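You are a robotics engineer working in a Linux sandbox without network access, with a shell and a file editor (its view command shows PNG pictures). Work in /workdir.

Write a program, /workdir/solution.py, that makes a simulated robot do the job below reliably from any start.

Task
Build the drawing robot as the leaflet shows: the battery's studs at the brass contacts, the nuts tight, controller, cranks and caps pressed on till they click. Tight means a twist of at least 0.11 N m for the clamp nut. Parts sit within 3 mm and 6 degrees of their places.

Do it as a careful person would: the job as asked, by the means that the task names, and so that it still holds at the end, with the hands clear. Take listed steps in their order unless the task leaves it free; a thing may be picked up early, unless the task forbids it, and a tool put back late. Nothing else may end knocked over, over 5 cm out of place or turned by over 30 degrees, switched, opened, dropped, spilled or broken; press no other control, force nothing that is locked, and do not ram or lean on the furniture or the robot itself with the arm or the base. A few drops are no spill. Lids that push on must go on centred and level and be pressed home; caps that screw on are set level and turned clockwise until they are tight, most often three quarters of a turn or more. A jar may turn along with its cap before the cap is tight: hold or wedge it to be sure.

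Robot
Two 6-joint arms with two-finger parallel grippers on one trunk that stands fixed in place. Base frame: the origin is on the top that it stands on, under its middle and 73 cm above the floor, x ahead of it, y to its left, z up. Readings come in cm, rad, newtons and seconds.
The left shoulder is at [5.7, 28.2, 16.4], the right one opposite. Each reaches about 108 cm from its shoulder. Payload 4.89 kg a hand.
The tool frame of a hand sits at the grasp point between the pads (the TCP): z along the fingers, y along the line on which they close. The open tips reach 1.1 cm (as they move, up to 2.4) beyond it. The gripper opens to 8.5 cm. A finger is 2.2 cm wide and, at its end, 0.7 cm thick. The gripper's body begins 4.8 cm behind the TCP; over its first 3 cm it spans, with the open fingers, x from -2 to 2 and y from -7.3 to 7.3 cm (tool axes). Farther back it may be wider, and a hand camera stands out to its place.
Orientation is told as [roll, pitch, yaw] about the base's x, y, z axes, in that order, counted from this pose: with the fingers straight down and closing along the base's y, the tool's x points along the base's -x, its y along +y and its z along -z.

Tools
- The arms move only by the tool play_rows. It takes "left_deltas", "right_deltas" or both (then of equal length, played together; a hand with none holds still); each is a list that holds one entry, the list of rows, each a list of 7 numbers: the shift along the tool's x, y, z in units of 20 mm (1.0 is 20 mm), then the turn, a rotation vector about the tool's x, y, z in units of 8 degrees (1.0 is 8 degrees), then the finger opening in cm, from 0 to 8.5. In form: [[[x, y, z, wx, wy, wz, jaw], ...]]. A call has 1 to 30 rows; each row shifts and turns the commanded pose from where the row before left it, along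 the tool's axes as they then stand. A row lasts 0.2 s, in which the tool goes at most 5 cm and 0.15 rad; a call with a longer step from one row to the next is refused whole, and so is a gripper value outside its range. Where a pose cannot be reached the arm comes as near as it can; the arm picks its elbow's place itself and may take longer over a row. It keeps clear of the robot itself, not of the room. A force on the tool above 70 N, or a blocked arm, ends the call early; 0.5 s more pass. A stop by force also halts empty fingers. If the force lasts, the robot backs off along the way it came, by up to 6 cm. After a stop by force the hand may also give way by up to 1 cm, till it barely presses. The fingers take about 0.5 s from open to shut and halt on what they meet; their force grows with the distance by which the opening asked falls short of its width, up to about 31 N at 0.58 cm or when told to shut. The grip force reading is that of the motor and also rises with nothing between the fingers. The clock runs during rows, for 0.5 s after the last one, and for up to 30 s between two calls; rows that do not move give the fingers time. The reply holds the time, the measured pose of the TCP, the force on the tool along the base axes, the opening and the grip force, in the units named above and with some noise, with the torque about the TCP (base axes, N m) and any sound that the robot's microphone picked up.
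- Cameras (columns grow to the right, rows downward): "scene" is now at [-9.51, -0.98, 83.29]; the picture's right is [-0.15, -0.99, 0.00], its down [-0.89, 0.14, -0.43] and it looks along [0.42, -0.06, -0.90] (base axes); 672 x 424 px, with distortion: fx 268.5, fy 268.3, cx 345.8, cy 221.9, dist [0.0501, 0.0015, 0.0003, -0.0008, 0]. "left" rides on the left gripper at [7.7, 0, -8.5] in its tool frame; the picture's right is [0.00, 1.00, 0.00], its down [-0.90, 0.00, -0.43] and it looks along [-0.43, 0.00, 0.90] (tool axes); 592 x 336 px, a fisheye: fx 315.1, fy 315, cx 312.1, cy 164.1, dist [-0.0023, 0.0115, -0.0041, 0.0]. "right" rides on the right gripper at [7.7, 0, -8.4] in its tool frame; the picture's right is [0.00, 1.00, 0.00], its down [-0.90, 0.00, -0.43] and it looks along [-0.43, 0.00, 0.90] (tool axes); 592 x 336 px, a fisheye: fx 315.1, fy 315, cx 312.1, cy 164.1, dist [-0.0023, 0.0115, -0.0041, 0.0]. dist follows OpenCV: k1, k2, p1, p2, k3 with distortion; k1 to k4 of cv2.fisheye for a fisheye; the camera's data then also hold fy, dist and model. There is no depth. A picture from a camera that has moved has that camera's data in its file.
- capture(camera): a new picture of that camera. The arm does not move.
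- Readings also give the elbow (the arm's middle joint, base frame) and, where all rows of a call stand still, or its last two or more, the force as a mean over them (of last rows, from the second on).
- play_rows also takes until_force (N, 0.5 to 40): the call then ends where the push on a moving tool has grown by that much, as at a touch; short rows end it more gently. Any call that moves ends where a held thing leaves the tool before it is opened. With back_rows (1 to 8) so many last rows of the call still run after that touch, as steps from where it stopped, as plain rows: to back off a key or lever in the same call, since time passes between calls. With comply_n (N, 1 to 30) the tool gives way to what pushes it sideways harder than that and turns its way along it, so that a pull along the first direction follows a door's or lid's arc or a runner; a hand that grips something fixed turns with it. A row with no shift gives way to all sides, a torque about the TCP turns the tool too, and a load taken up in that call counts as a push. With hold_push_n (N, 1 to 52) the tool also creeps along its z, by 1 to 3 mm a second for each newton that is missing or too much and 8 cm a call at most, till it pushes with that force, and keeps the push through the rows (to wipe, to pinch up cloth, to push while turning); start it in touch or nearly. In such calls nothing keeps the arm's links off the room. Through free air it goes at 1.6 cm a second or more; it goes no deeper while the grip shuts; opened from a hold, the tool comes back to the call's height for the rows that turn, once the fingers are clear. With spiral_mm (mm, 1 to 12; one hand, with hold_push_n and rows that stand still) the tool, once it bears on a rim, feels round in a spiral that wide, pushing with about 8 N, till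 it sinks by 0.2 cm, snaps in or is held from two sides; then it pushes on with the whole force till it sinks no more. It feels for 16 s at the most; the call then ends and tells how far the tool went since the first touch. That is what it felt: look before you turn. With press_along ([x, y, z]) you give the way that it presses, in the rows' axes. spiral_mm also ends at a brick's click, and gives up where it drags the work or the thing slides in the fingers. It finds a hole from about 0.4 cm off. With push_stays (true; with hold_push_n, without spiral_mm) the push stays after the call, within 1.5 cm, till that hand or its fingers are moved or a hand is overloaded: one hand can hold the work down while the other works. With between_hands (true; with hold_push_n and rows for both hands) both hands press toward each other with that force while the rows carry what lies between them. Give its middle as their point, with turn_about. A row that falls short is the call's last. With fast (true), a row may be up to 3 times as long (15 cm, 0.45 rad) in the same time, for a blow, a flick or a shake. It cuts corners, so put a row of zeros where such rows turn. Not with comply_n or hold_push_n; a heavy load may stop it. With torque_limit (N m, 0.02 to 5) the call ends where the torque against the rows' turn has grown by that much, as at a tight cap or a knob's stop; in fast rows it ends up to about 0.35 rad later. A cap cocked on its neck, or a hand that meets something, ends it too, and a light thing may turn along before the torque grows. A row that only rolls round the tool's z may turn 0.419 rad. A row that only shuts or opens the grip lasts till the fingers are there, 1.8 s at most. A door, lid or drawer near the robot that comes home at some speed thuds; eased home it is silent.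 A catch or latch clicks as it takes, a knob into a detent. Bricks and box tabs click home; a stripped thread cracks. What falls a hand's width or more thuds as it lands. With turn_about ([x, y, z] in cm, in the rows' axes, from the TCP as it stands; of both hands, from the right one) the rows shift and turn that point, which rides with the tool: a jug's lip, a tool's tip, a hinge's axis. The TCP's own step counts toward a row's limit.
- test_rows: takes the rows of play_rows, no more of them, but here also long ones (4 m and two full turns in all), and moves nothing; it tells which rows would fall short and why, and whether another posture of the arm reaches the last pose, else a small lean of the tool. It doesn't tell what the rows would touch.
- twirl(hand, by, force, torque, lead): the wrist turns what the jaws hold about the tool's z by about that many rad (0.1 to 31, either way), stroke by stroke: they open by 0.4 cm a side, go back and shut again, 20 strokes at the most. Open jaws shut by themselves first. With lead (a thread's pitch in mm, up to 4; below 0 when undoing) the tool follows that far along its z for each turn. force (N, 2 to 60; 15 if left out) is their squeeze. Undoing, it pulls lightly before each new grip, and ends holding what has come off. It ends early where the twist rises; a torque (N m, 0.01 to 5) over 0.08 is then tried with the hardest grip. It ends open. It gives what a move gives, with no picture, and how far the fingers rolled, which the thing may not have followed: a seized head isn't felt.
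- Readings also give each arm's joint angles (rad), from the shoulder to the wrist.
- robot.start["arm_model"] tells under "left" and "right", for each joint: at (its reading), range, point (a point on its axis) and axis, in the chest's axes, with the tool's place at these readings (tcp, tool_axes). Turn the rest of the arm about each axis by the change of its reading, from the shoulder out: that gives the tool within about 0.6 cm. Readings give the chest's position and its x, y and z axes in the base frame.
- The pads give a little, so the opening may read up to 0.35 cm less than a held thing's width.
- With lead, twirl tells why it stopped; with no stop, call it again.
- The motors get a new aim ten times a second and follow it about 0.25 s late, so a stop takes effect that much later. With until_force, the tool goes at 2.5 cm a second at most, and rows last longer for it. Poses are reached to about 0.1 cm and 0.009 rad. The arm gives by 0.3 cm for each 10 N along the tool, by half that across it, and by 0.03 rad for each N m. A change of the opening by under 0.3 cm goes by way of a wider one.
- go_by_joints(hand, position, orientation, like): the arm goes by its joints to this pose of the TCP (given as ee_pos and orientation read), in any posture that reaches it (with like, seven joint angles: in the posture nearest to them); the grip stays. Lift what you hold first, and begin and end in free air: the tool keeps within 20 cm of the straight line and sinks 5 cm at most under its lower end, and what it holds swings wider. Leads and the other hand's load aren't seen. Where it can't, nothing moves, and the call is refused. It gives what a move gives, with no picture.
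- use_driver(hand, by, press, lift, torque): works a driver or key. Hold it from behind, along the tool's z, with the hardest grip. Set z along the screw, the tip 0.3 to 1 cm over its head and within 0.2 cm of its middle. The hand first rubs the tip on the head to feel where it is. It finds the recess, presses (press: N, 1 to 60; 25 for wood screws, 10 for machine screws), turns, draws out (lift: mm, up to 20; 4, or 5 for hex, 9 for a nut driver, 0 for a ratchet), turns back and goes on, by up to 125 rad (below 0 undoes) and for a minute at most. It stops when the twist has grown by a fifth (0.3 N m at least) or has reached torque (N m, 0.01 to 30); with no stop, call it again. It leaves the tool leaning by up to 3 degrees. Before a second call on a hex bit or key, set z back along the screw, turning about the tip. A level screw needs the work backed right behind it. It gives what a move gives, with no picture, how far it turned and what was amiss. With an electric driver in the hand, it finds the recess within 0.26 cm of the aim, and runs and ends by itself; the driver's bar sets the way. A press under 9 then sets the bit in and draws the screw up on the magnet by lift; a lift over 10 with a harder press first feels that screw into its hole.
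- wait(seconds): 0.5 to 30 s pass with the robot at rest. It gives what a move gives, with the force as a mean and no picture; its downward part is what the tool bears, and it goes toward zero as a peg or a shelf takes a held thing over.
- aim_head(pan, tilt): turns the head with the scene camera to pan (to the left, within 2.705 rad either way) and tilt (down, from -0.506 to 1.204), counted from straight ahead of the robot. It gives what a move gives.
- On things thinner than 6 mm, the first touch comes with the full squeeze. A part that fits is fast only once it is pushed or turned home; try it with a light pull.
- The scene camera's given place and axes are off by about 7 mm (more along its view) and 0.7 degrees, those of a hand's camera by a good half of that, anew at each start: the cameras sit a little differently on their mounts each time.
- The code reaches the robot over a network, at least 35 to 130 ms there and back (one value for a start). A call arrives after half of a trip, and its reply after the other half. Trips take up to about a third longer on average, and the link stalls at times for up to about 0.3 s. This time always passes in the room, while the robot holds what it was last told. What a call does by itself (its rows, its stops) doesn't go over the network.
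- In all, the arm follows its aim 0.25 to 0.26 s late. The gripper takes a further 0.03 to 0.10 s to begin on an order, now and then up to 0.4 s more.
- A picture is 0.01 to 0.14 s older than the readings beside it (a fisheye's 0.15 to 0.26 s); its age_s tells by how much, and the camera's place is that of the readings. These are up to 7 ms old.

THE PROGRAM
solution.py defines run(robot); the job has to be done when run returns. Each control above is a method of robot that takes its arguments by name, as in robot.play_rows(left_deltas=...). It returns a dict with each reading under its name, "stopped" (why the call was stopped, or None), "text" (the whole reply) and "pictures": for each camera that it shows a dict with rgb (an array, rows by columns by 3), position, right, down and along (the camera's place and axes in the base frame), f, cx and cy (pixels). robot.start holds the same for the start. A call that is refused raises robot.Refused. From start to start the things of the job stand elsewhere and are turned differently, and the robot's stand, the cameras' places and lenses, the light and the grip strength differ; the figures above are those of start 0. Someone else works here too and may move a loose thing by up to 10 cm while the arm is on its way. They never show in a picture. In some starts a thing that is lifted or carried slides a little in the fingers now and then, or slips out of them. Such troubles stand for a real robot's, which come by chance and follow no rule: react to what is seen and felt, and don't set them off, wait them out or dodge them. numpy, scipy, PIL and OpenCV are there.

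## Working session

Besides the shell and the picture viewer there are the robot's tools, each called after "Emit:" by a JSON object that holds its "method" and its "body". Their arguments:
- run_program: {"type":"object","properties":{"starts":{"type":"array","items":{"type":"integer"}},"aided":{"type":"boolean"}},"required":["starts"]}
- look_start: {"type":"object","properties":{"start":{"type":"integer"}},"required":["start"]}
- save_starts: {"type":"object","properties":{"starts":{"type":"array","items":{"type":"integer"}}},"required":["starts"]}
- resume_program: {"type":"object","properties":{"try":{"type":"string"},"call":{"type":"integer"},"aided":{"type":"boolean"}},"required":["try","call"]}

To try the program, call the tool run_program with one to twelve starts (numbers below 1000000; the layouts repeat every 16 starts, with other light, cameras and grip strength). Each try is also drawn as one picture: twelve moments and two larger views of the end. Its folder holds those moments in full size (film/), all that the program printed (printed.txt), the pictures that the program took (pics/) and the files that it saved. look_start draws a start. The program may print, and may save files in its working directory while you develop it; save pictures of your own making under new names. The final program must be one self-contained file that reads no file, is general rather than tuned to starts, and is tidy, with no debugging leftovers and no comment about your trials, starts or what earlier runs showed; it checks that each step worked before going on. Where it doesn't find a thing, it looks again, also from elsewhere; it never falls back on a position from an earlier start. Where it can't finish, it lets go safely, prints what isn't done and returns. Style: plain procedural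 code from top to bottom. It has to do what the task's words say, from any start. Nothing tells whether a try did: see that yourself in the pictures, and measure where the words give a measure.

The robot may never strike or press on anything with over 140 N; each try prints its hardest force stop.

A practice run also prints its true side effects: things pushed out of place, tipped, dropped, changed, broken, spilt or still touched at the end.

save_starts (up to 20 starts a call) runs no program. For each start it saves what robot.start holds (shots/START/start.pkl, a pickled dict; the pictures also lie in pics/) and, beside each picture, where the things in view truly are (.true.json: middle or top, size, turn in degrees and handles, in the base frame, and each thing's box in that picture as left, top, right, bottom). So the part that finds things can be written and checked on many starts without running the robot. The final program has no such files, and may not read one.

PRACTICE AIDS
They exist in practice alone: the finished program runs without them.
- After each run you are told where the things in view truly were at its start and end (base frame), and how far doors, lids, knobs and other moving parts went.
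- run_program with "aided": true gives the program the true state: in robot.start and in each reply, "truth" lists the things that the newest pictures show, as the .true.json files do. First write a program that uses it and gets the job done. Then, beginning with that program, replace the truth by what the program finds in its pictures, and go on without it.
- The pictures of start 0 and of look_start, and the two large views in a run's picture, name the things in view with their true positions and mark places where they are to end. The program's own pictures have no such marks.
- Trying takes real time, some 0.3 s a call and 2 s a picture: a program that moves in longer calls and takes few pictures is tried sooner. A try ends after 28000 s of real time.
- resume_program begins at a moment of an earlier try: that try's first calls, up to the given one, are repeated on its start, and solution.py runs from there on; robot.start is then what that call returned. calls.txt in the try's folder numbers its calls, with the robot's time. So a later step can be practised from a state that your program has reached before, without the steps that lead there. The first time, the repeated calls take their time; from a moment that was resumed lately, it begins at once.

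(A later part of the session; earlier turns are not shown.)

```bash
cd /workdir/runs/011_start1; grep -v "test {'stopped': None, 'text': 'every" log.txt | grep -v "CHECKPOINT.*over" | grep -v " base 0" | grep -v " push " | cut -c1-170 | sed 's/np.float64//g' | sed -n '5,400p'
```

```text
11 21s calib 0.943 [37.138 -2.501] 2.337 [ 0.527 -0.288 -0.493] [ 0.    -0.01   0.012]
13 24s spot bar [1.64] [-28.03 -14.52  -0.88   0.29]
13 24s spot blue link [1.34] [-34.56  10.5   -0.88 -89.95]
13 24s spot blue crank [1.66] [ -16.04    1.02   -0.88 -155.23]
13 24s spot blue servo [1.64] [-16.55   8.56  -0.88   0.08]
13 24s spot battery [1.44] [-29.14  -6.92  -0.88  90.77]
13 24s spot first nut [1.59] [-26.58   9.98  -0.88   0.  ]
13 24s spot orange cap [1.57] [-5.01  7.33 -0.88  0.  ]
13 24s spot blue cap [1.63] [-28.05   3.48  -0.88   0.  ]
15 29s spot orange link [1.45] [ 34.39  11.44  -0.88 -89.94]
15 29s spot pen [1.56] [33.54 -8.58 -0.88  0.  ]
15 29s spot orange crank [1.7] [ 15.87   1.93  -0.88 -25.03]
15 29s spot carriage [1.82] [26.45 -8.58 -0.88  0.  ]
15 29s spot tile [1.45] [ 17.43  -9.6   -0.88 -90.23]
15 29s spot orange servo [1.79] [16.45  9.41 -0.88  0.22]
15 29s spot second nut [1.55] [26.42 10.88 -0.88  0.  ]
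15 29s spot spacer [1.5] [27.46 -1.59 -0.88  0.  ]
21 35s spot controller [1.75] [-17.32  -8.93  -0.88   0.48]
21 35s == CHECKPOINT tile
22 37s grasp tile 0.096 False lean 0.0 cam dir 89.767 [ 0.384 -0.175  2.395  2.225  1.566  1.145]
23 37s measured 1.0 [ 17.72  -9.67  -0.88 -89.82] 
27 43s settle 1 [-0.078 -0.016  0.089] 0.005
28 44s closed 5.41 37.9 [-0.3, 0.1, -0.1]
29 44s grip tile 0.99 [ 0.033 -0.02   0.003] [-0.     0.001 -0.002] free 0.99 [ 0.07  -0.006 -0.029] [-0.004  0.024  0.003]
31 50s grip tile 0.61 [-0.02   0.054 -0.001] [ 0.     0.    -0.002] free 0.60 [-0.017  0.062 -0.031] [-0.011  0.016 -0.   ]
33 54s settle 0 [ 0.019 -0.018 -0.018] 0.008
33 54s    over off [0.03 0.   0.77] F [1.1, 0.0, -0.2] T [-0.01, 0.0, 0.01] jaw 5.41
34 56s    touch off [0.02 0.05 0.25] F [-0.1, 0.8, 1.0] T [0.01, -0.01, 0.03] jaw 5.41
39 59s grip tile 0.95 [-0.048  0.019 -0.002] [ 0.    -0.    -0.006] free 0.92 [ 0.002  0.019 -0.052] [-0.001  0.     0.006]
40 60s    eased off [-0.    0.06  0.01] F [0.0, -0.2, 3.7] T [0.08, 0.06, 0.04] jaw 5.41
44 63s placed tile 0.95 [-0.03 -5.52  0.01 89.77] goal [-0.   -5.59  0.    0.  ]
44 63s == CHECKPOINT battery
45 67s grasp battery 0.327 False lean 0.0 cam dir 0.775 [ 0.66   0.899  0.869  1.763  1.571 -0.136]
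46 67s measured 0.906 [-28.91  -7.05  -0.88  89.5 ] [((0.91), -0.01), ((0.88), -0.25)]
50 72s settle 1 [ 0.086  0.038 -0.083] 0.007
51 74s closed 2.61 38.0 [0.8, 0.0, 0.7]
52 74s grip battery 0.77 [-0.009  0.012 -0.001] [-0.    -0.    -0.005] free 0.75 [ 0.073  0.026 -0.107] [-0.006  0.024  0.005]
54 77s grip battery 0.83 [-0.036  0.04  -0.001] [ 0.     0.    -0.008] free 0.90 [ 0.092  0.071 -0.154] [-0.003  0.039  0.011]
57 82s settle 1 [-0.014 -0.034  0.049] 0.007
57 82s    over off [ 0.01 -0.03  1.7 ] F [-0.2, 0.0, -0.5] T [-0.02, 0.0, -0.02] jaw 2.61
58 83s    touch off [-0.05 -0.09  0.68] F [-0.2, 0.9, 1.2] T [-0.01, 0.0, -0.02] jaw 2.61
62 85s grip battery 0.74 [ 0.014  0.024 -0.   ] [-0.   -0.   -0.01] free 0.82 [ 0.112  0.055 -0.263] [-0.009 -0.02   0.001]
63 86s    eased off [-0.04 -0.05  0.65] F [0.0, 0.2, 3.5] T [0.06, -0.08, -0.02] jaw 2.61
67 90s placed battery 0.90 [ 6.58 -5.25  0.65 -0.62] goal [ 6.6  -5.19  0.    0.  ]
67 90s == CHECKPOINT controller
68 92s grasp controller 0.147 False lean 0.0 cam dir -89.523 [ 0.613  0.606  1.4    2.002  1.571 -1.754]
69 92s measured 0.896 [-16.84  -9.3   -0.88   0.06] [((0.9), 1.08), ((0.86), 0.29)]
69 92s spot controller [1.77] [-16.84  -9.3   -0.88   0.05]
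70 94s grasp controller 0.004 False lean 0.0 cam dir -89.953 [ 0.6    0.593  1.419  2.011  1.571 -1.775]
71 94s measured 0.861 [-16.85  -9.29  -0.88  -0.13] [((0.86), 1.04), ((0.82), 0.27)]
76 101s settle 2 [ 0.072 -0.002 -0.023] 0.005
77 102s closed 2.6 37.5 [-0.1, -0.6, 0.1]
78 102s grip controller 0.83 [-0.046  0.062  0.001] [-0.001  0.    -0.018] free 0.85 [ 0.008  0.065 -0.051] [0.005 0.02  0.017]
80 104s grip controller 0.76 [ 0.043 -0.018  0.001] [-0.    -0.     0.002] free 0.81 [ 0.055 -0.029 -0.007] [0.004 0.017 0.002]
89 113s settle 6 [-0.021  0.077 -0.028] 0.005
89 113s    over off [ 0.03 -0.05  0.79] F [0.3, -0.1, 0.2] T [0.01, -0.04, 0.01] jaw 2.6
90 113s    TEXT play_rows heard: snap
90 114s    touch off [ 0.06 -0.03  0.01] F [0.6, 0.3, 0.5] T [-0.05, 0.05, 0.02] jaw 2.6
100 121s grip controller 0.77 [-0.008  0.006  0.001] [-0.    -0.    -0.002] free 0.80 [ 0.021  0.006 -0.042] [-0.001  0.021  0.004]
101 122s    eased off [ 0.02 -0.03 -0.  ] F [0.2, 2.0, 10.0] T [0.04, 0.08, -0.02] jaw 2.6
105 126s placed controller 0.85 [-6.58 -5.26 -0.    0.09] goal [-6.6  -5.19  0.    0.  ]
105 126s == CHECKPOINT orange servo
106 129s grasp orange servo 0.097 False lean 0.0 cam dir -89.777 [ 0.908 -0.08   2.253  2.173  1.566 -1.464]
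107 129s measured 0.844 [16.28  9.37 -0.88  0.23] [((0.84), 0.79), ((0.84), 0.12)]
111 135s settle 1 [ 0.048 -0.012  0.036] 0.005
112 136s closed 1.99 38.3 [0.5, 0.0, -0.1]
113 136s grip orange servo 0.63 [-0.048  0.102  0.   ] [-0.     0.    -0.009] free 0.82 [-0.046  0.128  0.135] [-0.016  0.084  0.012]
115 138s grip orange servo 0.56 [-0.014 -0.022  0.001] [ 0.    -0.    -0.015] free 0.65 [-0.107  0.138  0.139] [-0.048  0.015  0.014]
124 147s settle 6 [ 0.041 -0.039  0.002] 0.006
124 147s    over off [-0.02  0.11  1.47] F [0.1, -0.2, 0.2] T [0.0, -0.01, -0.01] jaw 1.99
125 148s    touch off [-0.02 -0.02  1.19] F [-0.1, -0.4, -0.8] T [-0.01, 0.02, -0.04] jaw 1.99
137 157s grip orange servo 1.00 [ 0.113 -0.047  0.001] [ 0.    -0.     0.002] free 0.94 [ 0.054 -0.049  0.051] [ 0.006 -0.002 -0.001]
138 158s    eased off [-0.08 -0.04  0.02] F [0.1, 0.6, 4.8] T [0.0, -0.01, 0.01] jaw 1.99
142 161s placed orange servo 0.64 [ 2.87  6.01  0.02 -0.06] goal [3.   6.01 0.   0.  ]
142 161s == CHECKPOINT blue servo
143 163s grasp blue servo 0.13 False lean 0.0 cam dir -89.92 [ 0.85   0.611  1.335  1.941  1.571 -1.524]
144 163s measured 0.659 [-16.69   8.72  -0.88   0.6 ] [((0.66), 1.28), ((0.67), 0.15)]
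148 169s settle 1 [ 0.087  0.027 -0.054] 0.007
149 170s closed 1.99 38.0 [0.1, 0.1, -0.2]
150 170s grip blue servo 0.81 [-0.104  0.071 -0.001] [-0.    -0.    -0.006] free 0.77 [-0.186  0.04   0.284] [0.001 0.039 0.014]
152 172s grip blue servo 0.85 [0.006 0.001 0.   ] [-0.    -0.    -0.003] free 0.89 [-0.039 -0.014  0.131] [0.    0.016 0.002]
155 177s settle 1 [ 0.003 -0.037 -0.001] 0.007
155 177s    over off [ 0.03 -0.02  1.5 ] F [-0.8, 0.7, -0.9] T [0.01, -0.01, 0.0] jaw 1.99
156 178s    touch off [-0.06 -0.    1.05] F [0.3, -0.6, 1.2] T [-0.04, 0.02, 0.01] jaw 1.99
166 185s grip blue servo 0.96 [0.106 0.007 0.001] [ 0.     0.    -0.002] free 0.92 [0.046 0.018 0.053] [-0.005 -0.002  0.001]
167 186s    eased off [-0.1  -0.11  0.03] F [0.6, -3.2, 2.5] T [-0.07, 0.01, 0.04] jaw 1.99
171 190s placed blue servo 0.95 [-3.07  5.9   0.03 -0.33] goal [-3.    6.01  0.    0.  ]
171 190s == CHECKPOINT bar
172 193s grasp bar 0.262 False lean 0.0 cam dir 0.292 [ 0.565  0.878  0.915  1.791  1.573 -0.236]
173 193s measured 0.98 [-27.76 -14.53  -0.88   0.01] 
177 199s settle 1 [ 0.046 -0.033  0.022] 0.004
178 200s closed 1.79 37.8 [-0.5, 0.5, -0.4]
179 200s grip bar 0.73 [-0.009 -0.075 -0.002] [ 0.    -0.    -0.023] free 0.75 [-0.001 -0.074 -0.172] [ 0.016 -0.003  0.021]
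181 203s grip bar 0.92 [-0.032  0.044 -0.003] [ 0.    -0.     0.003] free 0.95 [-0.032  0.049 -0.138] [ 0.003 -0.002 -0.004]
185 206s settle 2 [ 0.04  -0.017  0.045] 0.002
185 206s    over off [0.04 0.02 2.  ] F [0.1, 0.4, -0.1] T [0.01, -0.01, -0.01] jaw 1.79
186 208s    touch off [0.02 0.01 1.68] F [-0.2, -1.7, 0.2] T [-0.01, 0.03, -0.02] jaw 1.79
201 218s grip bar 0.90 [ 0.039  0.022 -0.003] [ 0.    -0.     0.001] free 0.93 [ 0.038  0.026 -0.181] [ 0.008 -0.    -0.001]
202 220s    eased off [-0.03 -0.08  0.08] F [2.0, -2.1, 3.8] T [-0.01, 0.06, 0.02] jaw 1.79
206 223s placed bar 0.94 [-0.05  7.17  3.68  0.14] goal [0.   7.25 3.6  0.  ]
206 223s == CHECKPOINT first nut
207 228s grasp first nut 0.198 False lean 0.0 cam dir -45.0 [ 0.869  0.883  0.908  1.791  1.567 -0.723]
208 228s measured 0.529 [-26.8   10.09  -0.88   0.  ] 
213 235s settle 2 [ 0.057  0.071 -0.027] 0.004
214 236s closed 2.19 37.1 [-0.3, -0.9, 1.2]
215 236s grip first nut 0.39 [-0.107 -0.048  0.001] [-0.  0. -0.] free 0.94 [0.052 0.046 0.052] [ 0.001 -0.001 -0.   ]
217 238s grip first nut 0.36 [ 0.054 -0.151  0.   ] [-0. -0.  0.] free 0.46 [-0.125 -0.117  0.184] [-0.     0.006 -0.   ]
226 246s settle 6 [ 0.079 -0.057 -0.08 ] 0.005
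226 246s    over off [ 0.02 -0.08  1.01] F [1.0, -0.2, -0.2] T [0.02, 0.0, 0.04] jaw 2.19
227 247s    touch off [-0.07  0.02  0.67] F [-1.5, -0.5, 0.1] T [-0.01, -0.02, -0.02] jaw 2.19
228 248s    lean off [-0.02 -0.06  0.68] F [-1.2, 0.0, 2.8] T [0.0, 0.0, 0.02] jaw 2.19
229 248s    TEXT twirl fingers rolled: 9.006 | strokes: 5
229 284s    twirl off [-0.11 -0.13  0.35] F [-0.8, -0.5, -0.5] T [0.01, -0.01, 0.03] jaw 3.4
230 284s    TEXT twirl fingers rolled: 9.006 | strokes: 4
230 312s    twirl off [-0.13 -0.16  0.31] F [0.4, -0.1, 0.2] T [0.0, 0.0, -0.01] jaw 3.4
231 312s    TEXT twirl fingers rolled: 9.006 | strokes: 4
231 348s    twirl off [-0.08 -0.12  0.25] F [0.3, -0.9, -0.5] T [-0.02, 0.0, 0.0] jaw 3.4
232 348s    TEXT twirl fingers rolled: 9.006 | strokes: 4
232 384s    twirl off [-0.09 -0.12  0.09] F [0.4, 0.3, 0.1] T [0.02, 0.0, 0.0] jaw 3.34
236 387s placed first nut 0.54 [ -6.23   7.16   4.69 -39.59] goal [-6.1   7.25  4.6   0.  ]
236 387s == CHECKPOINT second nut
237 392s grasp second nut 0.152 False lean 0.0 cam dir -135.0 [ 1.021 -0.271  2.45   2.185  1.576 -2.135]
238 392s measured 0.58 [26.35 11.14 -0.88  0.  ] 
242 397s settle 1 [-0.022  0.028 -0.007] 0.006
243 398s closed 2.19 37.5 [0.0, 0.0, 0.2]
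244 398s grip second nut 0.37 [-0.227  0.081  0.001] [-0.  0. -0.] free 0.41 [0.047 0.113 0.014] [ 0.002 -0.001 -0.   ]
246 403s grip second nut 0.35 [-0.016  0.014  0.   ] [0. 0. 0.] free 0.38 [-0.144 -0.001  0.112] [-0.001  0.004  0.   ]
253 409s settle 5 [-0.022 -0.018 -0.01 ] 0.006
253 409s    over off [-0.   -0.03  1.06] F [0.2, 0.4, -0.9] T [-0.01, 0.02, -0.03] jaw 2.19
254 410s    touch off [-0.02 -0.    0.6 ] F [-0.8, 0.6, 1.1] T [0.03, 0.02, 0.0] jaw 2.19
255 411s    lean off [-0.02 -0.01  0.59] F [-0.8, 0.3, 2.3] T [0.02, 0.03, -0.02] jaw 2.19
256 411s    TEXT twirl fingers rolled: 9.006 | strokes: 5
256 448s    twirl off [-0.06  0.05  0.35] F [0.2, 0.0, -0.5] T [0.03, 0.03, 0.0] jaw 3.41
257 448s    TEXT twirl fingers rolled: 9.006 | strokes: 4
257 476s    twirl off [-0.02  0.12  0.27] F [-0.3, 0.4, 0.0] T [0.02, 0.0, -0.01] jaw 3.41
258 476s    TEXT twirl fingers rolled: 9.006 | strokes: 4
258 512s    twirl off [-0.04  0.11  0.16] F [0.0, -0.6, -0.1] T [0.04, -0.02, 0.0] jaw 3.41
259 512s    TEXT twirl fingers rolled: 9.006 | strokes: 4
259 548s    twirl off [-0.04  0.07  0.03] F [0.0, -0.7, 0.2] T [0.0, 0.01, -0.01] jaw 3.41
263 551s placed second nut 0.56 [ 6.01  7.38  4.63 52.14] goal [6.1  7.25 4.6  0.  ]
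263 551s == CHECKPOINT orange crank
264 554s grasp orange crank 0.171 False lean 0.0 cam dir -25.033 [ 0.695 -0.161  2.377  2.217  1.573 -0.543]
265 554s measured 0.807 [ 15.95   1.86  -0.88 -25.11] [((0.81), 0.03), ((0.55), -0.19)]
269 560s settle 1 [-0.075 -0.036 -0.041] 0.004
270 561s closed 1.36 37.2 [-0.1, -0.3, -0.1]
271 561s grip orange crank 0.93 [ 0.024  0.026 -0.002] [ 0.     0.    -0.005] free 0.90 [ 0.049  0.02  -0.076] [-0.    -0.003  0.007]
273 563s grip orange crank 0.92 [ 0.012  0.038 -0.002] [ 0.  0. -0.] free 0.91 [ 0.029  0.017 -0.048] [ 0.023 -0.003  0.002]
282 571s settle 6 [-0.037 -0.058 -0.015] 0.002
282 571s    over off [0.05 0.04 1.13] F [0.0, 0.0, -0.4] T [-0.06, 0.02, 0.01] jaw 1.36
283 571s    TEXT play_rows heard: snap
283 572s    touch off [-0.    0.04  0.03] F [0.0, -0.2, -0.6] T [0.05, -0.04, -0.02] jaw 1.36
294 580s grip orange crank 0.73 [-0.006 -0.002 -0.001] [ 0.    -0.     0.005] free 0.87 [ 0.027 -0.018 -0.161] [ 0.01  -0.01  -0.004]
295 581s    eased off [-0.02  0.02 -0.08] F [-2.0, 0.0, 10.8] T [-0.06, 0.06, -0.04] jaw 1.36
299 585s placed orange crank 0.73 [  2.85   5.13   3.93 -25.79] goal [  2.87   5.01   4.02 -25.06]
299 585s == CHECKPOINT blue crank
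300 587s grasp blue crank 0.162 False lean 0.0 cam dir 24.772 [0.733 0.628 1.361 1.991 1.567 0.361]
301 587s measured 0.801 [ -15.97    1.19   -0.88 -154.95] [((0.8), 0.04), ((0.53), 0.17)]
304 592s settle 0 [ 0.059  0.077 -0.071] 0.006
305 593s closed 1.41 38.1 [-0.1, -1.0, -0.4]
306 593s grip blue crank 0.89 [-0.006  0.014 -0.   ] [ 0.    -0.    -0.006] free 0.94 [-0.027  0.013  0.041] [-0.006 -0.013  0.01 ]
308 595s grip blue crank 0.97 [-0.056 -0.031 -0.001] [-0.   -0.   -0.01] free 1.00 [-0.012 -0.032 -0.047] [0.008 0.    0.009]
311 598s settle 1 [ 0.032 -0.013  0.021] 0.002
311 598s    over off [-0.03  0.    1.13] F [0.0, 0.7, -0.5] T [0.0, -0.03, -0.02] jaw 1.41
312 598s    TEXT play_rows heard: snap
312 600s    touch off [-0.01 -0.01 -0.02] F [0.9, -1.3, 0.0] T [-0.06, -0.09, 0.04] jaw 1.41
324 609s grip blue crank 0.94 [ 0.185 -0.012  0.   ] [0.    0.    0.005] free 0.89 [ 0.062 -0.013  0.031] [-0.005  0.013 -0.004]
325 610s    eased off [ 0.02 -0.14 -0.22] F [1.2, -3.0, 10.6] T [-0.12, -0.27, 0.05] jaw 1.41
329 613s placed blue crank 0.75 [  -3.24    4.93    3.81 -155.34] goal [  -3.08    4.9     4.03 -155.33]
329 613s == CHECKPOINT spacer
330 626s grasp spacer 0.177 False lean 0.0 cam dir -0.0 [ 0.538 -0.518  2.585  2.066  1.569 -0.265]
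331 626s measured 0.688 [27.53 -1.47 -0.88  0.  ] 
335 632s settle 1 [0.012 0.015 0.112] 0.002
336 632s closed 1.8 37.7 [-0.3, 0.2, 0.5]
337 632s grip spacer 0.93 [-0.046 -0.022  0.   ] [-0. -0. -0.] free 0.93 [-0.047 -0.023  0.   ] [-0.     0.001 -0.   ]
339 635s grip spacer 0.60 [-0.03  -0.013 -0.   ] [ 0.  0. -0.] free 0.62 [-0.027 -0.009 -0.005] [-0.    -0.001  0.   ]
348 642s settle 6 [ 0.019 -0.043  0.034] 0.004
348 642s    over off [ 0.07 -0.08  3.18] F [0.0, -0.6, 0.5] T [-0.04, 0.01, -0.03] jaw 1.8
349 644s    touch off [ 0.08 -0.08  2.73] F [-0.8, -0.2, 1.1] T [0.0, 0.0, -0.01] jaw 1.8
353 646s grip spacer 0.77 [-0.013  0.027  0.   ] [-0. -0.  0.] free 0.81 [-0.031  0.025  0.024] [ 0.     0.001 -0.   ]
354 647s    eased off [ 0.15 -0.06  2.69] F [0.6, 1.0, 3.0] T [0.02, 0.01, 0.01] jaw 1.8
358 650s placed spacer 0.02 [  7.56   2.6    7.62 -28.76] goal [   7.8     2.74    4.93 -133.91]
358 650s == CHECKPOINT carriage
359 663s grasp carriage 0.151 False lean 0.0 cam dir -45.0 [ 0.284 -0.538  2.539  1.998  1.569 -1.309]
360 663s measured 0.883 [26.63 -8.5  -0.88  0.  ] 
363 668s settle 0 [0.071 0.026 0.043] 0.005
364 670s closed 2.48 37.8 [-0.5, -0.4, 1.1]
365 670s grip carriage 0.70 [-0.192 -0.019 -0.   ] [ 0.  0. -0.] free 0.98 [-0.057 -0.     0.015] [ 0.    -0.017  0.   ]
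367 672s grip carriage 0.74 [0.241 0.035 0.   ] [-0.  0. -0.] free 0.77 [ 0.107 -0.001  0.031] [ 0.006 -0.024  0.   ]
371 678s settle 2 [-0.02  -0.01  -0.021] 0.007
371 678s    over off [0.02 0.01 0.42] F [0.2, -0.6, -0.2] T [0.02, -0.01, -0.01] jaw 2.48
372 679s    touch off [ 0.08 -0.04  0.03] F [-0.1, 0.0, 0.9] T [-0.02, 0.0, 0.01] jaw 2.48
376 681s grip carriage 0.42 [ 0.078 -0.036  0.   ] [0. 0. 0.] free 0.42 [-0.029 -0.003  0.105] [-0.005  0.007 -0.   ]
377 682s    eased off [-0.01  0.03  0.02] F [0.8, 0.1, 4.4] T [-0.06, 0.01, 0.01] jaw 2.48
381 685s placed carriage 0.78 [-0.17 -5.52  1.23 15.87] goal [  -0.17   -5.55    1.21 -133.91]
381 685s == CHECKPOINT blue link
382 688s grasp blue link 0.516 False lean 0.0 cam dir -89.946 [ 0.792  1.152  0.389  1.538  1.566 -1.583]
383 688s measured 0.519 [-34.62  10.53  -0.88 -89.9 ] 
387 694s settle 1 [ 0.005 -0.014 -0.04 ] 0.004
388 695s closed 1.19 37.5 [-0.1, 0.6, 0.7]
389 695s grip blue link 0.59 [ 0.085 -0.085  0.   ] [ 0.     0.    -0.021] free 0.59 [ 0.079 -0.084 -0.034] [ 0.    -0.006  0.021]
391 698s grip blue link 0.94 [-0.005 -0.052 -0.001] [-0.    -0.    -0.001] free 0.94 [-0.003 -0.043 -0.046] [-0.006 -0.003  0.001]
396 703s settle 3 [0.035 0.025 0.035] 0.006
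396 703s    over off [-0.03  0.03  2.36] F [-0.2, 0.5, -0.7] T [0.02, 0.02, -0.04] jaw 1.19
397 704s    touch off [ 0.08 -0.    2.31] F [-0.6, 0.1, -0.3] T [0.0, 0.0, 0.02] jaw 1.19
401 706s grip blue link 0.97 [-0.021  0.02  -0.003] [ 0.    -0.001  0.004] free 0.93 [0.012 0.023 0.061] [-0.     0.019 -0.003]
402 707s    eased off [0.03 0.05 2.17] F [-0.4, 0.5, 3.7] T [0.17, -0.01, 0.04] jaw 1.19
406 710s placed blue link 0.65 [ -8.19   2.78   6.98 -45.54] goal [ -8.24   2.65   4.81 -45.33]
406 710s == CHECKPOINT orange link
407 714s grasp orange link 0.194 False lean 0.0 cam dir -89.941 [ 0.806 -0.693  2.641  1.95   1.567 -1.567]
408 714s measured 0.792 [ 34.48  11.7   -0.88 -90.08] 
409 714s test {'stopped': None, 'text': "left hand would fall short: row 1 (row 1: the arm would meet the robot's body; short by 0.6 cm and 0.0 rad; no clear posture reac
418 724s settle 6 [ 0.073  0.21  -0.48 ] 0.004
419 725s closed 1.19 38.1 [-0.2, -0.9, 1.4]
420 725s grip orange link 0.71 [-0.008 -0.021 -0.002] [-0.    -0.    -0.014] free 0.71 [-0.008 -0.007 -0.056] [-0.01  -0.004  0.013]
422 729s grip orange link 0.82 [ 0.043 -0.007 -0.002] [-0.    -0.001 -0.002] free 0.83 [ 0.054  0.029 -0.051] [-0.035  0.001  0.001]
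431 736s settle 6 [0.043 0.094 0.057] 0.005
431 736s    over off [-0.05 -0.09  2.36] F [0.4, -0.1, 0.0] T [0.03, -0.01, -0.01] jaw 1.19
432 738s    touch off [ 0.09 -0.02  2.08] F [0.0, -0.1, 0.3] T [0.0, 0.02, 0.04] jaw 1.19
444 746s grip orange link 0.74 [-0.015 -0.007 -0.   ] [ 0.    -0.    -0.004] free 0.81 [-0.012 -0.044 -0.271] [ 0.018 -0.034  0.007]
445 747s    eased off [-0.04 -0.04  0.85] F [0.5, -0.1, 3.3] T [0.0, 0.18, -0.03] jaw 1.19
449 750s placed orange link 0.77 [   7.59    2.83    6.78 -133.55] goal [   7.81    2.75    5.93 -134.  ]
449 750s == CHECKPOINT pen
450 762s grasp pen 5.21 True lean 0.0 cam dir -120.0 [ 0.065 -0.927  2.522  1.593  1.564 -2.829]
451 762s measured 0.707 [33.65 -8.27 -0.88  0.  ] 
455 768s settle 1 [ 0.012 -0.    -0.001] 0.007
456 769s closed 1.04 38.2 [-0.1, 1.0, -0.3]
457 769s grip pen 0.80 [-0.044  0.125  0.   ] [-0. -0.  0.] free 0.69 [-0.005  0.031  0.027] [0.025 0.001 0.   ]
457 769s AGAIN
```

```bash
cd /workdir/runs/011_start3; grep -v "test {'stopped': None, 'text': 'every" log.txt | grep -v "CHECKPOINT.*over" | grep -v " base 0" | grep -v " push "| grep -v "settle\|twirl\|eased" | cut -c1-130 | sed 's/np.float64//g' | sed -n '5,400p' | awk '{$2="";print}' | cut -c1-110
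```

```text
11  calib 0.952 [39.935 5.31 ] 0.788 [-0.08 0.023 -0.083] [-0.006 0.002 -0.007]
13  spot orange link [1.65] [ 34.6 10.98 -0.88 -90.18]
13  spot orange crank [1.76] [ 16.03 1.53 -0.88 -25.23]
13  spot carriage [1.71] [26.57 -9.04 -0.88 -0. ]
13  spot tile [1.73] [ 17.53 -10.05 -0.88 -0.25]
13  spot orange servo [1.8] [16.59 9. -0.88 -0.01]
13  spot first nut [1.72] [26.58 10.52 -0.88 -0. ]
13  spot spacer [1.58] [27.58 -2.01 -0.88 -0. ]
13  spot orange cap [1.77] [28.08 4. -0.88 -0. ]
15  spot bar [1.78] [-28.09 -13.91 -0.88 -0.04]
15  spot blue link [1.37] [-34.54 11.13 -0.88 -90.13]
15  spot blue crank [1.58] [ -16.01 1.63 -0.88 -154.91]
15  spot blue servo [1.6] [-16.48 9.13 -0.88 -0.25]
15  spot battery [1.64] [-29.16 -6.33 -0.88 90.25]
15  spot second nut [1.57] [-26.6 10.58 -0.88 -0. ]
15  spot blue cap [1.58] [-28.06 4.08 -0.88 -0. ]
21  spot controller [1.8] [-16.94 -8.93 -0.88 0.13]
23  spot pen [1.33] [33.7 -9.14 -0.88 -0. ]
23  == CHECKPOINT tile
24  grasp tile 0.088 False lean 0.0 cam dir 89.75 [0.595 0.696 1.243 1.934 1.566 1.379]
25  measured 0.94 [ 17.47 -10.06 -0.88 0.12]
30  closed 5.39 39.8 [-0.3, 0.4, 3.2]
31  grip tile 0.99 [ 0.074 -0.017 0.003] [ 0.001 -0. -0.001] free 1.00 [ 0.091 -0.017 -0.012] [-0.002 0.017 0.
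33  grip tile 0.59 [ 0.013 0.018 -0. ] [ 0. -0. 0.002] free 0.60 [ 0.035 0.016 -0.054] [-0.004 0.022 -0.004]
39  over off [0.03 0.02 0.71] F [0.5, -0.1, 0.5] T [-0.03, 0.03, -0.01] jaw 5.39
40  touch off [-0.01 0.02 0.03] F [-0.8, -0.5, 0.7] T [0.01, 0.04, 0.02] jaw 5.39
44  grip tile 0.99 [-0.021 -0.031 -0.001] [ 0. -0. 0.] free 0.99 [-0.023 -0.026 -0.015] [-0.005 0.01 -0.003]
49  placed tile 0.97 [-0.07 -5.59 0.02 0.01] goal [ 0. -5.59 0. 0. ]
49  == CHECKPOINT battery
50  grasp battery 0.27 False lean 0.0 cam dir 0.245 [ 0.41 -0.454 2.545 2.094 1.571 2.754]
51  measured 0.921 [-29. -6.4 -0.88 90.26] [((0.92), -0.01), ((0.91), -0.28)]
56  closed 2.59 39.9 [0.3, 0.1, 0.9]
57  grip battery 0.89 [-0.051 -0.016 -0. ] [-0. -0. 0.007] free 0.88 [ 0. -0.021 -0.063] [-0.001 0.02 -0.005]
60  grip battery 0.77 [-0.044 0.043 -0.001] [ 0. 0. -0.001] free 0.94 [ 0.089 0.076 -0.173] [-0.004 0.037 0.00
63  over off [-0.01 0. 1.72] F [0.1, -0.3, -0.7] T [-0.02, -0.02, 0.02] jaw 2.59
64  touch off [0.02 0.06 0.53] F [-1.1, 0.5, -0.5] T [0.02, 0.02, 0.0] jaw 2.59
72  grip battery 0.86 [ 0.088 -0.014 -0. ] [-0. -0. 0.001] free 0.85 [ 0.096 -0.041 -0.063] [0.019 0.009 0.001
77  placed battery 0.82 [ 6.64 -5.28 0.02 -0.37] goal [ 6.6 -5.19 0. 0. ]
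77  == CHECKPOINT controller
78  grasp controller 0.131 False lean 0.0 cam dir -89.874 [ 0.466 -0.061 2.3 2.239 1.574 -1.894]
79  measured 0.861 [-17.01 -8.94 -0.88 0.01] [((0.86), 1.24), ((0.83), 0.3)]
83  closed 2.62 40.3 [0.3, -0.2, 0.9]
84  grip controller 0.95 [-0.043 0.015 0.002] [-0.001 -0. 0.011] free 0.98 [-0.033 0.01 0.001] [ 0.003 0.009 -
86  grip controller 0.91 [0.004 0.027 0. ] [-0. -0. 0.003] free 0.90 [ 0.014 0.024 -0.009] [ 0.002 0.004 -0.00
91  over off [-0.03 -0.03 0.89] F [-0.1, 1.2, 0.2] T [0.06, 0.0, 0.02] jaw 2.62
92  touch off [-0.01 0.01 0.55] F [0.3, -0.1, 0.4] T [0.01, -0.02, -0.02] jaw 2.62
96  TEXT play_rows heard: snap
105  grip controller 0.95 [ 0.01 0.003 -0.001] [ 0. -0. -0.003] free 0.95 [ 0.033 -0.002 -0.031] [0.006 0.004 
110  placed controller 0.94 [-6.57 -5.16 -0.02 -0.52] goal [-6.6 -5.19 0. 0. ]
110  == CHECKPOINT orange servo
111  grasp orange servo 0.173 False lean 0.0 cam dir -90.015 [ 0.848 0.709 1.176 1.885 1.566 -1.508]
112  measured 0.94 [16.53 8.95 -0.88 0.32] [((0.94), 0.81), ((0.92), 0.16)]
118  closed 2.01 40.0 [0.0, 0.1, 1.3]
119  grip orange servo 0.67 [-0.057 0.03 0.002] [-0. -0. -0.011] free 0.89 [-0.052 0.035 0.127] [-0.003 0.085 
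121  grip orange servo 0.55 [-0.021 -0.05 0. ] [-0. 0. -0.002] free 0.72 [-0.054 -0.038 0.166] [-0.002 0.049 -
129  over off [0.03 0.02 1.57] F [-0.5, -0.7, 0.0] T [0.02, -0.02, -0.01] jaw 2.01
130  touch off [0.01 0.03 1.02] F [-0.7, -0.2, -0.1] T [0.05, -0.03, -0.01] jaw 2.01
140  grip orange servo 1.00 [0.073 0.033 0. ] [-0. -0. 0.002] free 0.97 [0.037 0.019 0.037] [ 0.006 0.004 -0.0
145  placed orange servo 0.95 [2.95 5.94 0.02 0.37] goal [3. 6.01 0. 0. ]
145  == CHECKPOINT blue servo
146  grasp blue servo 0.093 False lean 0.0 cam dir -90.25 [ 0.899 0.01 2.168 2.178 1.569 -1.457]
147  measured 0.836 [-16.45 9.05 -0.88 0.09] [((0.84), 1.31), ((0.83), 0.15)]
153  closed 2.01 39.6 [0.0, -0.5, -0.3]
154  grip blue servo 0.71 [-0.078 0.059 0. ] [-0. -0. 0.008] free 0.76 [-0.162 0.008 0.235] [ 0.013 0.025 -0.0
156  grip blue servo 0.88 [-0.038 0.021 0.001] [-0. -0. -0.001] free 0.89 [-0.074 0.024 0.111] [-0.005 0.014 0
159  over off [-0. -0.04 1.52] F [0.6, -1.3, -1.0] T [0.0, 0.0, 0.02] jaw 2.01
160  touch off [ 0.07 -0.03 1.16] F [-0.3, -0.3, -1.2] T [0.01, 0.03, -0.01] jaw 2.01
164  grip blue servo 0.65 [0.058 0.013 0. ] [-0. 0. -0.006] free 0.82 [-0.014 0.09 0.158] [-0.025 0.006 0.004]
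169  placed blue servo 0.54 [-2.81 5.52 0.89 1.42] goal [-3. 6.01 0. 0. ]
169  == CHECKPOINT bar
170  grasp bar 0.183 False lean 0.0 cam dir 179.961 [ 0.162 -0.396 2.527 2.122 1.569 -0.627]
171  measured 0.827 [-28.05 -13.88 -0.88 0.35]
176  closed 1.79 40.0 [-0.2, 0.0, 1.0]
177  grip bar 0.97 [-0.016 0.049 -0.002] [ 0. -0. -0.004] free 0.95 [-0.022 0.067 -0.208] [-0.017 -0.01 0.004]
179  grip bar 1.00 [ 0.008 -0. -0.003] [-0. 0. 0.001] free 0.98 [ 0.012 -0.002 -0.199] [-0.001 0.001 -0.002]
181  over off [0.03 0.03 2.03] F [-0.6, 0.1, -0.5] T [-0.02, 0.02, 0.0] jaw 1.79
182  touch off [0.08 0.01 0.93] F [-0.2, 0.4, 0.4] T [0.0, -0.05, -0.03] jaw 1.79
192  grip bar 0.95 [-0.012 -0.021 -0.003] [0. 0. 0.001] free 0.97 [-0.009 -0.018 -0.196] [-0.002 0.001 -0.001]
197  placed bar 0.96 [0.16 7.25 3.67 0.33] goal [0. 7.25 3.6 0. ]
197  == CHECKPOINT first nut
198  grasp first nut 0.227 False lean 0.0 cam dir 180.0 [0.86 1.026 0.632 1.655 1.573 0.075]
199  measured 0.727 [26.6 10.44 -0.88 -0. ]
204  closed 2.23 40.3 [-0.3, 0.1, -0.1]
205  grip first nut 0.38 [-0.028 -0.04 0. ] [-0. 0. 0.] free 0.34 [-0.031 -0.04 0.008] [-0.001 0.001 -0. ]
207  grip first nut 0.36 [-0.037 0.032 0. ] [-0. 0. 0.] free 0.45 [-0.24 0.079 0.2 ] [ 0.001 0.009 -0. ]
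210  over off [ 0.01 -0.03 1.08] F [0.4, -0.5, 0.3] T [0.01, 0.03, 0.05] jaw 2.23
211  touch off [ 0.04 -0.06 0.44] F [0.5, 0.5, -0.2] T [0.03, 0.03, -0.01] jaw 2.23
212  lean off [ 0.04 -0.05 0.44] F [3.0, -1.9, 2.1] T [0.03, 0.06, -0.03] jaw 2.23
220  placed first nut 0.68 [ -6.18 7.23 4.69 -82.62] goal [-6.1 7.25 4.6 0. ]
220  == CHECKPOINT second nut
221  grasp second nut 0.089 False lean 0.0 cam dir 90.0 [ 0.988 -0.175 2.381 2.204 1.569 1.775]
222  measured 0.614 [-26.48 10.62 -0.88 -0. ]
227  closed 2.23 39.5 [0.0, 0.9, 0.6]
228  grip second nut 0.38 [-0.048 -0.066 0. ] [ 0. -0. 0.] free 0.38 [-0.036 -0.09 -0.021] [-0.002 -0. 0. ]
230  grip second nut 0.44 [-0.116 0.104 0. ] [ 0. -0. 0.] free 0.42 [-0.214 0.066 0.067] [-0.002 0.003 0. ]
233  over off [0.01 0.03 1.06] F [0.4, -0.2, -0.6] T [0.01, 0.01, -0.01] jaw 2.23
234  touch off [ 0.08 -0. 0.51] F [0.2, -0.3, -0.2] T [-0.06, 0.01, -0.02] jaw 2.23
235  lean off [ 0.08 -0. 0.51] F [-1.3, -0.5, 2.6] T [-0.07, -0.04, -0.04] jaw 2.23
243  placed second nut 0.62 [6.07 7.32 4.84 6.19] goal [6.1 7.25 4.6 0. ]
243  == CHECKPOINT orange crank
244  grasp orange crank 0.224 False lean 0.0 cam dir 154.771 [0.742 0.721 1.201 1.923 1.574 0.389]
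245  measured 0.778 [ 16.04 1.52 -0.88 -24.74] [((0.78), 0.06), ((0.51), 0.03)]
249  closed 1.41 39.7 [1.0, -0.2, -0.8]
250  grip orange crank 0.91 [ 0. 0.015 -0.001] [ 0. -0. 0.006] free 0.91 [0. 0.015 0. ] [-0. -0.007 -0.007]
252  grip orange crank 0.97 [ 0.022 -0.009 -0. ] [ 0. -0. 0.] free 0.97 [ 0.063 -0.01 -0.043] [ 0. 0.002 -0.00
261  over off [-0.04 0.03 1.17] F [-1.0, 0.6, 0.0] T [0.06, -0.01, -0.01] jaw 1.41
262  TEXT play_rows heard: snap
262  touch off [ 0.05 -0.06 -0.02] F [-0.2, 0.6, -1.9] T [-0.01, -0.05, -0.01] jaw 1.41
274  grip orange crank 0.82 [ 0.083 0.049 -0. ] [-0. 0. -0.007] free 0.94 [ 0.045 0.039 -0.014] [0.005 0.008 0
279  placed orange crank 0.84 [ 3.16 5.04 3.9 -24.69] goal [ 2.95 4.94 4.02 -24.63]
279  == CHECKPOINT blue crank
280  grasp blue crank 0.192 False lean 0.0 cam dir -154.905 [ 0.705 -0.051 2.286 2.236 1.569 -0.52 ]
281  measured 0.517 [ -15.92 1.64 -0.88 -154.64] [((0.52), 0.43), ((0.32), -0.12)]
287  closed 1.43 40.3 [0.1, 0.0, 0.0]
288  grip blue crank 0.65 [-0.114 0.036 -0.001] [ 0. 0. -0.002] free 0.66 [-0.111 0.036 -0.051] [ 0.021 -0.008
290  grip blue crank 0.97 [ 0.026 -0.041 -0.002] [-0. -0. -0.008] free 1.00 [ 0.061 -0.014 -0.086] [-0.005 0.0
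294  over off [-0.02 0.04 1.13] F [-0.4, 0.7, 0.0] T [0.0, 0.01, 0.03] jaw 1.43
295  touch off [ 0.04 0.04 -0.05] F [0.3, -0.2, 1.0] T [0.01, -0.02, -0.02] jaw 1.43
310  grip blue crank 0.82 [ 0.041 0.001 -0. ] [ 0. -0. -0.] free 0.82 [ 0.064 -0.008 -0.072] [0.006 0.001 0.00
315  placed blue crank 0.37 [ -2.61 4.63 3.94 -153.8 ] goal [ -2.79 4.52 4.89 -153.58]
315  == CHECKPOINT spacer
316  grasp spacer 0.244 False lean 0.0 cam dir 180.0 [ 0.717 0.988 0.714 1.695 1.573 -0.07 ]
317  measured 0.714 [27.52 -2.05 -0.88 -0. ]
322  closed 1.8 39.5 [1.1, 0.4, -0.2]
323  grip spacer 0.90 [-0.04 0.038 0. ] [0. 0. 0.] free 0.90 [-0.044 0.04 0.01 ] [0. 0.003 0. ]
325  grip spacer 1.00 [-0.065 -0.012 -0.001] [-0. -0. 0.] free 1.00 [ 0.039 -0.021 -0.139] [-0. -0.002 -0. ]
327  over off [-0.01 -0.04 3.17] F [-0.2, -1.1, 0.2] T [0.02, 0.01, 0.0] jaw 1.8
328  touch off [-0.02 0. -0.03] F [1.1, 0.1, 1.1] T [0.01, -0.06, 0.0] jaw 1.8
332  grip spacer 0.00 [0. 0. 0.] [-0. 0. 0.] free 0.00 [0. 0. 0.] [ 0. 0. -0.]
337  placed spacer 0.78 [ 8.04 2.66 4.82 -29.97] goal [ 8.16 2.74 4.9 -45.16]
337  == CHECKPOINT carriage
338  grasp carriage 0.154 False lean 0.0 cam dir 180.0 [ 0.634 0.929 0.784 1.714 1.574 -0.161]
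339  measured 0.921 [26.53 -9.09 -0.88 -0. ]
343  closed 2.48 39.9 [0.0, 0.5, 1.0]
344  grip carriage 0.83 [0.052 0.049 0.001] [-0.001 -0. 0. ] free 0.82 [ 0.058 0.029 -0.02 ] [ 0.006 -0.011 0.
346  grip carriage 0.65 [0.09 0.023 0.001] [-0. -0. -0.] free 0.72 [-0.009 -0.007 0.048] [ 0.007 -0.009 0. ]
353  over off [-0.04 0. 0.43] F [0.2, 0.4, 0.6] T [0.01, 0.02, -0.02] jaw 2.48
354  touch off [-0. -0.03 0.01] F [-1.4, -0.1, 1.1] T [0.0, 0.0, 0.03] jaw 2.48
358  grip carriage 0.66 [-0.044 0.001 -0. ] [-0. 0. -0.] free 0.64 [-0.052 0.013 0.011] [-0.002 -0.001 -0. ]
363  placed carriage 0.90 [ 0.73 -5.9 1.23 29.85] goal [ 0.6 -5.92 1.22 -45.16]
363  == CHECKPOINT blue link
364  grasp blue link 0.173 False lean 0.0 cam dir -90.13 [ 0.826 -0.525 2.576 2.053 1.573 -1.532]
365  measured 0.63 [-34.49 11.06 -0.88 -90.08]
371  closed 1.18 40.4 [0.3, 0.1, 0.2]
372  grip blue link 0.60 [-0.062 0.002 0. ] [-0. 0. -0.005] free 0.60 [-0.064 0.006 0.025] [-0.003 0.001 0.005
374  grip blue link 0.99 [-0.049 -0.015 -0.002] [ 0. -0.001 0.006] free 0.99 [-0.043 -0.013 -0.047] [ 0.001 -0
383  over off [-0.06 -0.03 2.4 ] F [0.3, -0.5, 0.0] T [0.01, 0.0, -0.04] jaw 1.18
384  touch off [-0.04 -0.1 0. ] F [-0.1, 0.2, 0.1] T [0.0, -0.08, -0.02] jaw 1.18
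388  grip blue link 0.96 [-0.006 0.036 -0.002] [-0. -0.001 0. ] free 0.94 [ 0. 0.024 -0.134] [-0.001 -0.004 0.
393  placed blue link 0.31 [ -7.52 2.25 4.83 -45.88] goal [ -7.51 2.17 4.94 -44.38]
393  == CHECKPOINT orange link
394  grasp orange link 6.636 True lean 9.0 cam dir -90.183 [ 0.798 1.147 0.449 1.749 1.571 -1.564]
395  measured 0.779 [ 34.53 10.92 -0.88 -90.09]
400  closed 1.23 39.6 [-0.3, -1.2, 1.1]
401  grip orange link 0.83 [ 0.002 0.12 -0.019] [ 0. -0. 0.003] free 0.89 [ 0.003 0.105 -0.015] [ 0.018 0. -0.
401  AGAIN
403  grip orange link 0.73 [-0.007 -0.007 0. ] [-0. -0. -0.002] free 0.72 [ 0.001 -0.005 -0.074] [-0.013 -0.00
406  over off [-0.03 -0.01 2.43] F [-0.1, 0.5, -0.8] T [0.0, -0.02, 0.0] jaw 1.23
407  touch off [ 0.03 -0.02 1.57] F [-0.3, -0.7, -0.7] T [0.03, 0.03, 0.0] jaw 1.23
413  grip orange link 0.69 [-0.023 0.046 -0.008] [ 0. -0. 0.007] free 0.87 [ 0.069 -0.016 0.321] [ 0.057 0.055
418  placed orange link 0.61 [ 8.19 2.9 7.22 -130.38] goal [ 8.2 2.78 5.9 -130.7 ]
418  == CHECKPOINT pen
419  grasp pen 6.515 True lean 9.0 cam dir -90.0 [ 0.634 1.042 0.483 1.679 1.545 -1.721]
420  measured 0.535 [33.5 -9.1 -0.88 -0. ]
425  closed 1.1 39.3 [-5.7, -5.7, 0.9]
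426  grip pen 0.26 [ 0.057 -0.002 0. ] [ 0. -0. -0.] free 0.42 [ 0.029 -0.33 0.064] [ 0.068 0.004 -0. ]
426  AGAIN
```

```bash
cd /workdir/runs/011_start1; awk '$1>=124 && $1<=136 || $1>=186 && $1<=200|| $1>=58 && $1<=61 || $1>=432 && $1<=443' log.txt | awk '{$2="";print}' | cut -c1-100; python3 -c "
import pickle
v=pickle.load(open('views.pkl','rb')); print(v[20]['truth'][:2])"
```

```text
58  touch off [-0.05 -0.09 0.68] F [-0.2, 0.9, 1.2] T [-0.01, 0.0, -0.02] jaw 2.61
59  push off [-0.06 -0.1 0.68] F [0.2, 0.1, 3.0] T [0.04, -0.03, 0.05] jaw 2.61
60  push off [-0.05 -0.1 0.67] F [1.2, -0.3, 5.8] T [0.12, -0.09, -0.01] jaw 2.61
61  push off [-0.05 -0.09 0.64] F [-0.4, 0.1, 9.9] T [0.14, -0.14, 0.02] jaw 2.61
124  settle 6 [ 0.041 -0.039 0.002] 0.006
124  == CHECKPOINT orange servo over
124  over off [-0.02 0.11 1.47] F [0.1, -0.2, 0.2] T [0.0, -0.01, -0.01] jaw 1.99
125  touch off [-0.02 -0.02 1.19] F [-0.1, -0.4, -0.8] T [-0.01, 0.02, -0.04] jaw 1.99
126  push off [-0.09 0.06 1.09] F [-0.6, -1.4, 2.0] T [0.03, -0.05, -0.03] jaw 1.99
127  push off [-0.1 0.07 1.07] F [1.2, -3.0, 3.7] T [-0.05, -0.14, -0.08] jaw 1.99
128  push off [-0.09 0.07 0.76] F [1.8, -1.8, -0.6] T [-0.09, -0.04, -0.06] jaw 1.99
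129  push off [-0.08 0.09 0.57] F [0.3, -1.1, -0.3] T [-0.01, 0.01, -0.06] jaw 1.99
130  push off [-0.09 0.08 0.45] F [0.0, -0.9, -0.7] T [-0.02, -0.06, 0.0] jaw 1.99
131  push off [-0.11 0.08 0.29] F [-0.5, -1.9, 0.5] T [-0.1, 0.0, -0.06] jaw 1.99
132  push off [-0.11 0.11 0.09] F [-0.3, -0.9, 0.3] T [-0.02, -0.01, -0.03] jaw 1.99
133  push off [-0.09 0.09 0.03] F [-0.8, -2.3, 0.2] T [-0.09, -0.01, -0.07] jaw 1.99
134  push off [-0.11 0.08 0.02] F [-0.7, 0.1, 5.3] T [-0.01, 0.04, 0.02] jaw 1.99
135  push off [-0.11 0.09 0.02] F [-1.4, -2.3, 6.0] T [-0.05, 0.04, -0.04] jaw 1.99
136  push off [-0.11 0.08 0.02] F [-2.5, -0.8, 9.6] T [-0.02, 0.03, -0.01] jaw 1.99
186  touch off [0.02 0.01 1.68] F [-0.2, -1.7, 0.2] T [-0.01, 0.03, -0.02] jaw 1.79
187  push off [ 0.02 -0.04 1.66] F [1.1, -2.0, 1.8] T [-0.02, 0.03, 0.02] jaw 1.79
188  push off [-0.03 -0.04 1.65] F [2.5, -2.3, 6.0] T [0.03, 0.02, 0.02] jaw 1.79
189  push off [-0.07 -0.09 1.37] F [4.3, -3.4, 1.3] T [-0.13, -0.1, 0.01] jaw 1.79
190  push off [-0.08 -0.06 1.2 ] F [3.1, -1.8, 0.6] T [-0.04, -0.05, 0.0] jaw 1.79
191  push off [-0.07 -0.07 1.08] F [3.9, -3.0, 0.0] T [-0.02, -0.09, 0.03] jaw 1.79
192  push off [-0.06 -0.09 0.93] F [2.9, -3.5, 1.1] T [-0.12, -0.05, 0.01] jaw 1.79
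193  push off [-0.09 -0.08 0.8 ] F [2.8, -3.3, 1.1] T [-0.06, -0.09, 0.01] jaw 1.79
194  push off [-0.06 -0.02 0.6 ] F [1.4, -1.3, -0.1] T [-0.02, -0.04, 0.0] jaw 1.79
195  push off [-0.08 -0.05 0.47] F [2.2, -3.3, -0.3] T [-0.06, 0.0, 0.05] jaw 1.79
196  push off [-0.08 -0.08 0.32] F [2.8, -3.5, 0.9] T [-0.08, -0.03, -0.01] jaw 1.79
197  push off [-0.08 -0.05 0.18] F [2.4, -3.8, 1.6] T [-0.06, -0.04, -0.01] jaw 1.79
198  push off [-0.07 -0.06 0.08] F [2.0, -2.9, 1.9] T [-0.03, 0.01, -0.01] jaw 1.79
199  push off [-0.07 -0.06 0.08] F [2.0, -2.6, 3.9] T [-0.01, 0.06, 0.01] jaw 1.79
200  push off [-0.08 -0.07 0.07] F [0.6, -1.9, 8.4] T [0.03, 0.07, 0.0] jaw 1.79
432  touch off [ 0.09 -0.02 2.08] F [0.0, -0.1, 0.3] T [0.0, 0.02, 0.04] jaw 1.19
433  push off [ 0.02 -0.03 1.96] F [-0.4, -0.1, 0.1] T [0.0, -0.01, 0.03] jaw 1.19
434  push off [-0.01 0.08 1.89] F [0.7, 1.0, 1.4] T [0.0, 0.1, -0.03] jaw 1.19
435  push off [-0.04 0.03 1.83] F [-0.6, 0.7, 3.7] T [0.04, 0.25, -0.03] jaw 1.19
436  push off [-0.02 0.04 1.69] F [-0.1, 2.1, 5.0] T [0.02, 0.28, -0.08] jaw 1.19
437  push off [0.07 0.03 1.53] F [-0.4, 0.3, 4.3] T [0.02, 0.3, -0.04] jaw 1.19
438  push off [0.05 0.01 1.39] F [0.6, 1.4, 4.6] T [0.05, 0.32, -0.04] jaw 1.19
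439  push off [0.01 0.01 1.24] F [0.5, 0.9, 4.6] T [0.01, 0.25, -0.07] jaw 1.19
440  push off [0.03 0. 1.06] F [0.0, 0.1, 4.6] T [0.06, 0.31, -0.1] jaw 1.19
441  push off [ 0.02 -0.02 0.89] F [0.8, 0.5, 3.8] T [0.07, 0.26, -0.05] jaw 1.19
442  push off [ 0.03 -0.02 0.85] F [0.0, 0.3, 5.7] T [0.02, 0.27, -0.04] jaw 1.19
443  push off [ 0.03 -0.02 0.82] F [0.7, 1.6, 10.9] T [0.06, 0.2, -0.09] jaw 1.19
[{'name': 'blue servo', 'centre': [42.4, -20.5, 3.3], 'size': [2.0, 5.3, 4.8], 'yaw': 135.0, 'tilt': 0, 'foot_top_z': [0.9, 5.8]}, {'name': 'blue link', 'centre': [58.0, -30.4, 1.4], 'size': [13.8, 2.7, 1.0], 'yaw': 45.0, 'tilt': 0, 'foot_top_z': [0.9, 1.9]}]
```

```bash
cd /workdir/runs; ls 008_start1 009_start1 010_start1 | head -40; sed -n '/^def run/,$p' 010_start1/solution.py | head -70; cut -c1-150 010_start1/printed.txt | head -60
```

```text
008_start1:
calls.txt
film
film.png
pics
printed.txt
solution.py

009_start1:
calls.txt
film
film.png
out.json
pics
printed.txt
solution.py

010_start1:
calls.txt
film
film.png
out.json
pics
printed.txt
solution.py
def run(robot):
    begin(robot); kit_from_truth(robot.start['truth']); O,K=S['O'],S['K']
    h='right' if K[0,0]>0 else 'left'
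    play(other(h),joint_path(other(h),PARK),quiet=True)
    az=np.arctan2(*(O[:2]-[6,-42 if h=='right' else 42])[::-1])
    R=rz(az+np.pi/2)@DOWN
    if pose_ok(h,O+K@[0,-9,12],R) is None: R=rz(az)@DOWN
    travel(h,O+K@[0,-8.5,16],R,zsafe=16,jaw=0)
    out=[]; rng=np.random.default_rng(1)
    def rec(tag,r): out.append(dict(tag=tag,cmd=S['cmd'][h][0].tolist(),R=S['cmd'][h][1].tolist(),p=r[h+'_ee_pos'],o=r[h+'_orientation'],q=r[h+'_joint angles'],t=r['time_s']))
    for k in range(7):
        for mode,kw,n in (('plain',{},1),('until',dict(until_force=5),1),('comply',dict(comply_n=30),1),('plain4',{},4),('until4',dict(until_force=5),4)):
            P=O+K@([0,-9,15]+rng.uniform(-3,3,3)*[1,1,.2]); Rn=rz(rng.uniform(-.2,.2))@R
            rec(mode+'0',play(h,line(*S['cmd'][h],P,Rn)+[(P,Rn)],quiet=True))
            for i in range(4 if n==1 else 2):
                p=S['cmd'][h][0]; rec(mode+'.%d'%(i+1),play(h,[(p-[0,0,0.2*(j+1)],Rn) for j in range(n)],quiet=True,**kw))
    json.dump(out,open('out.json','w'))
4.5 left n 7 cmd [36.76 -2.84 16.  ] err [-0.15 -0.1   0.21] [-0.001 -0.003 -0.001] F [0.5, 0.5, 0.5] jaw 0.0 30.7 
```

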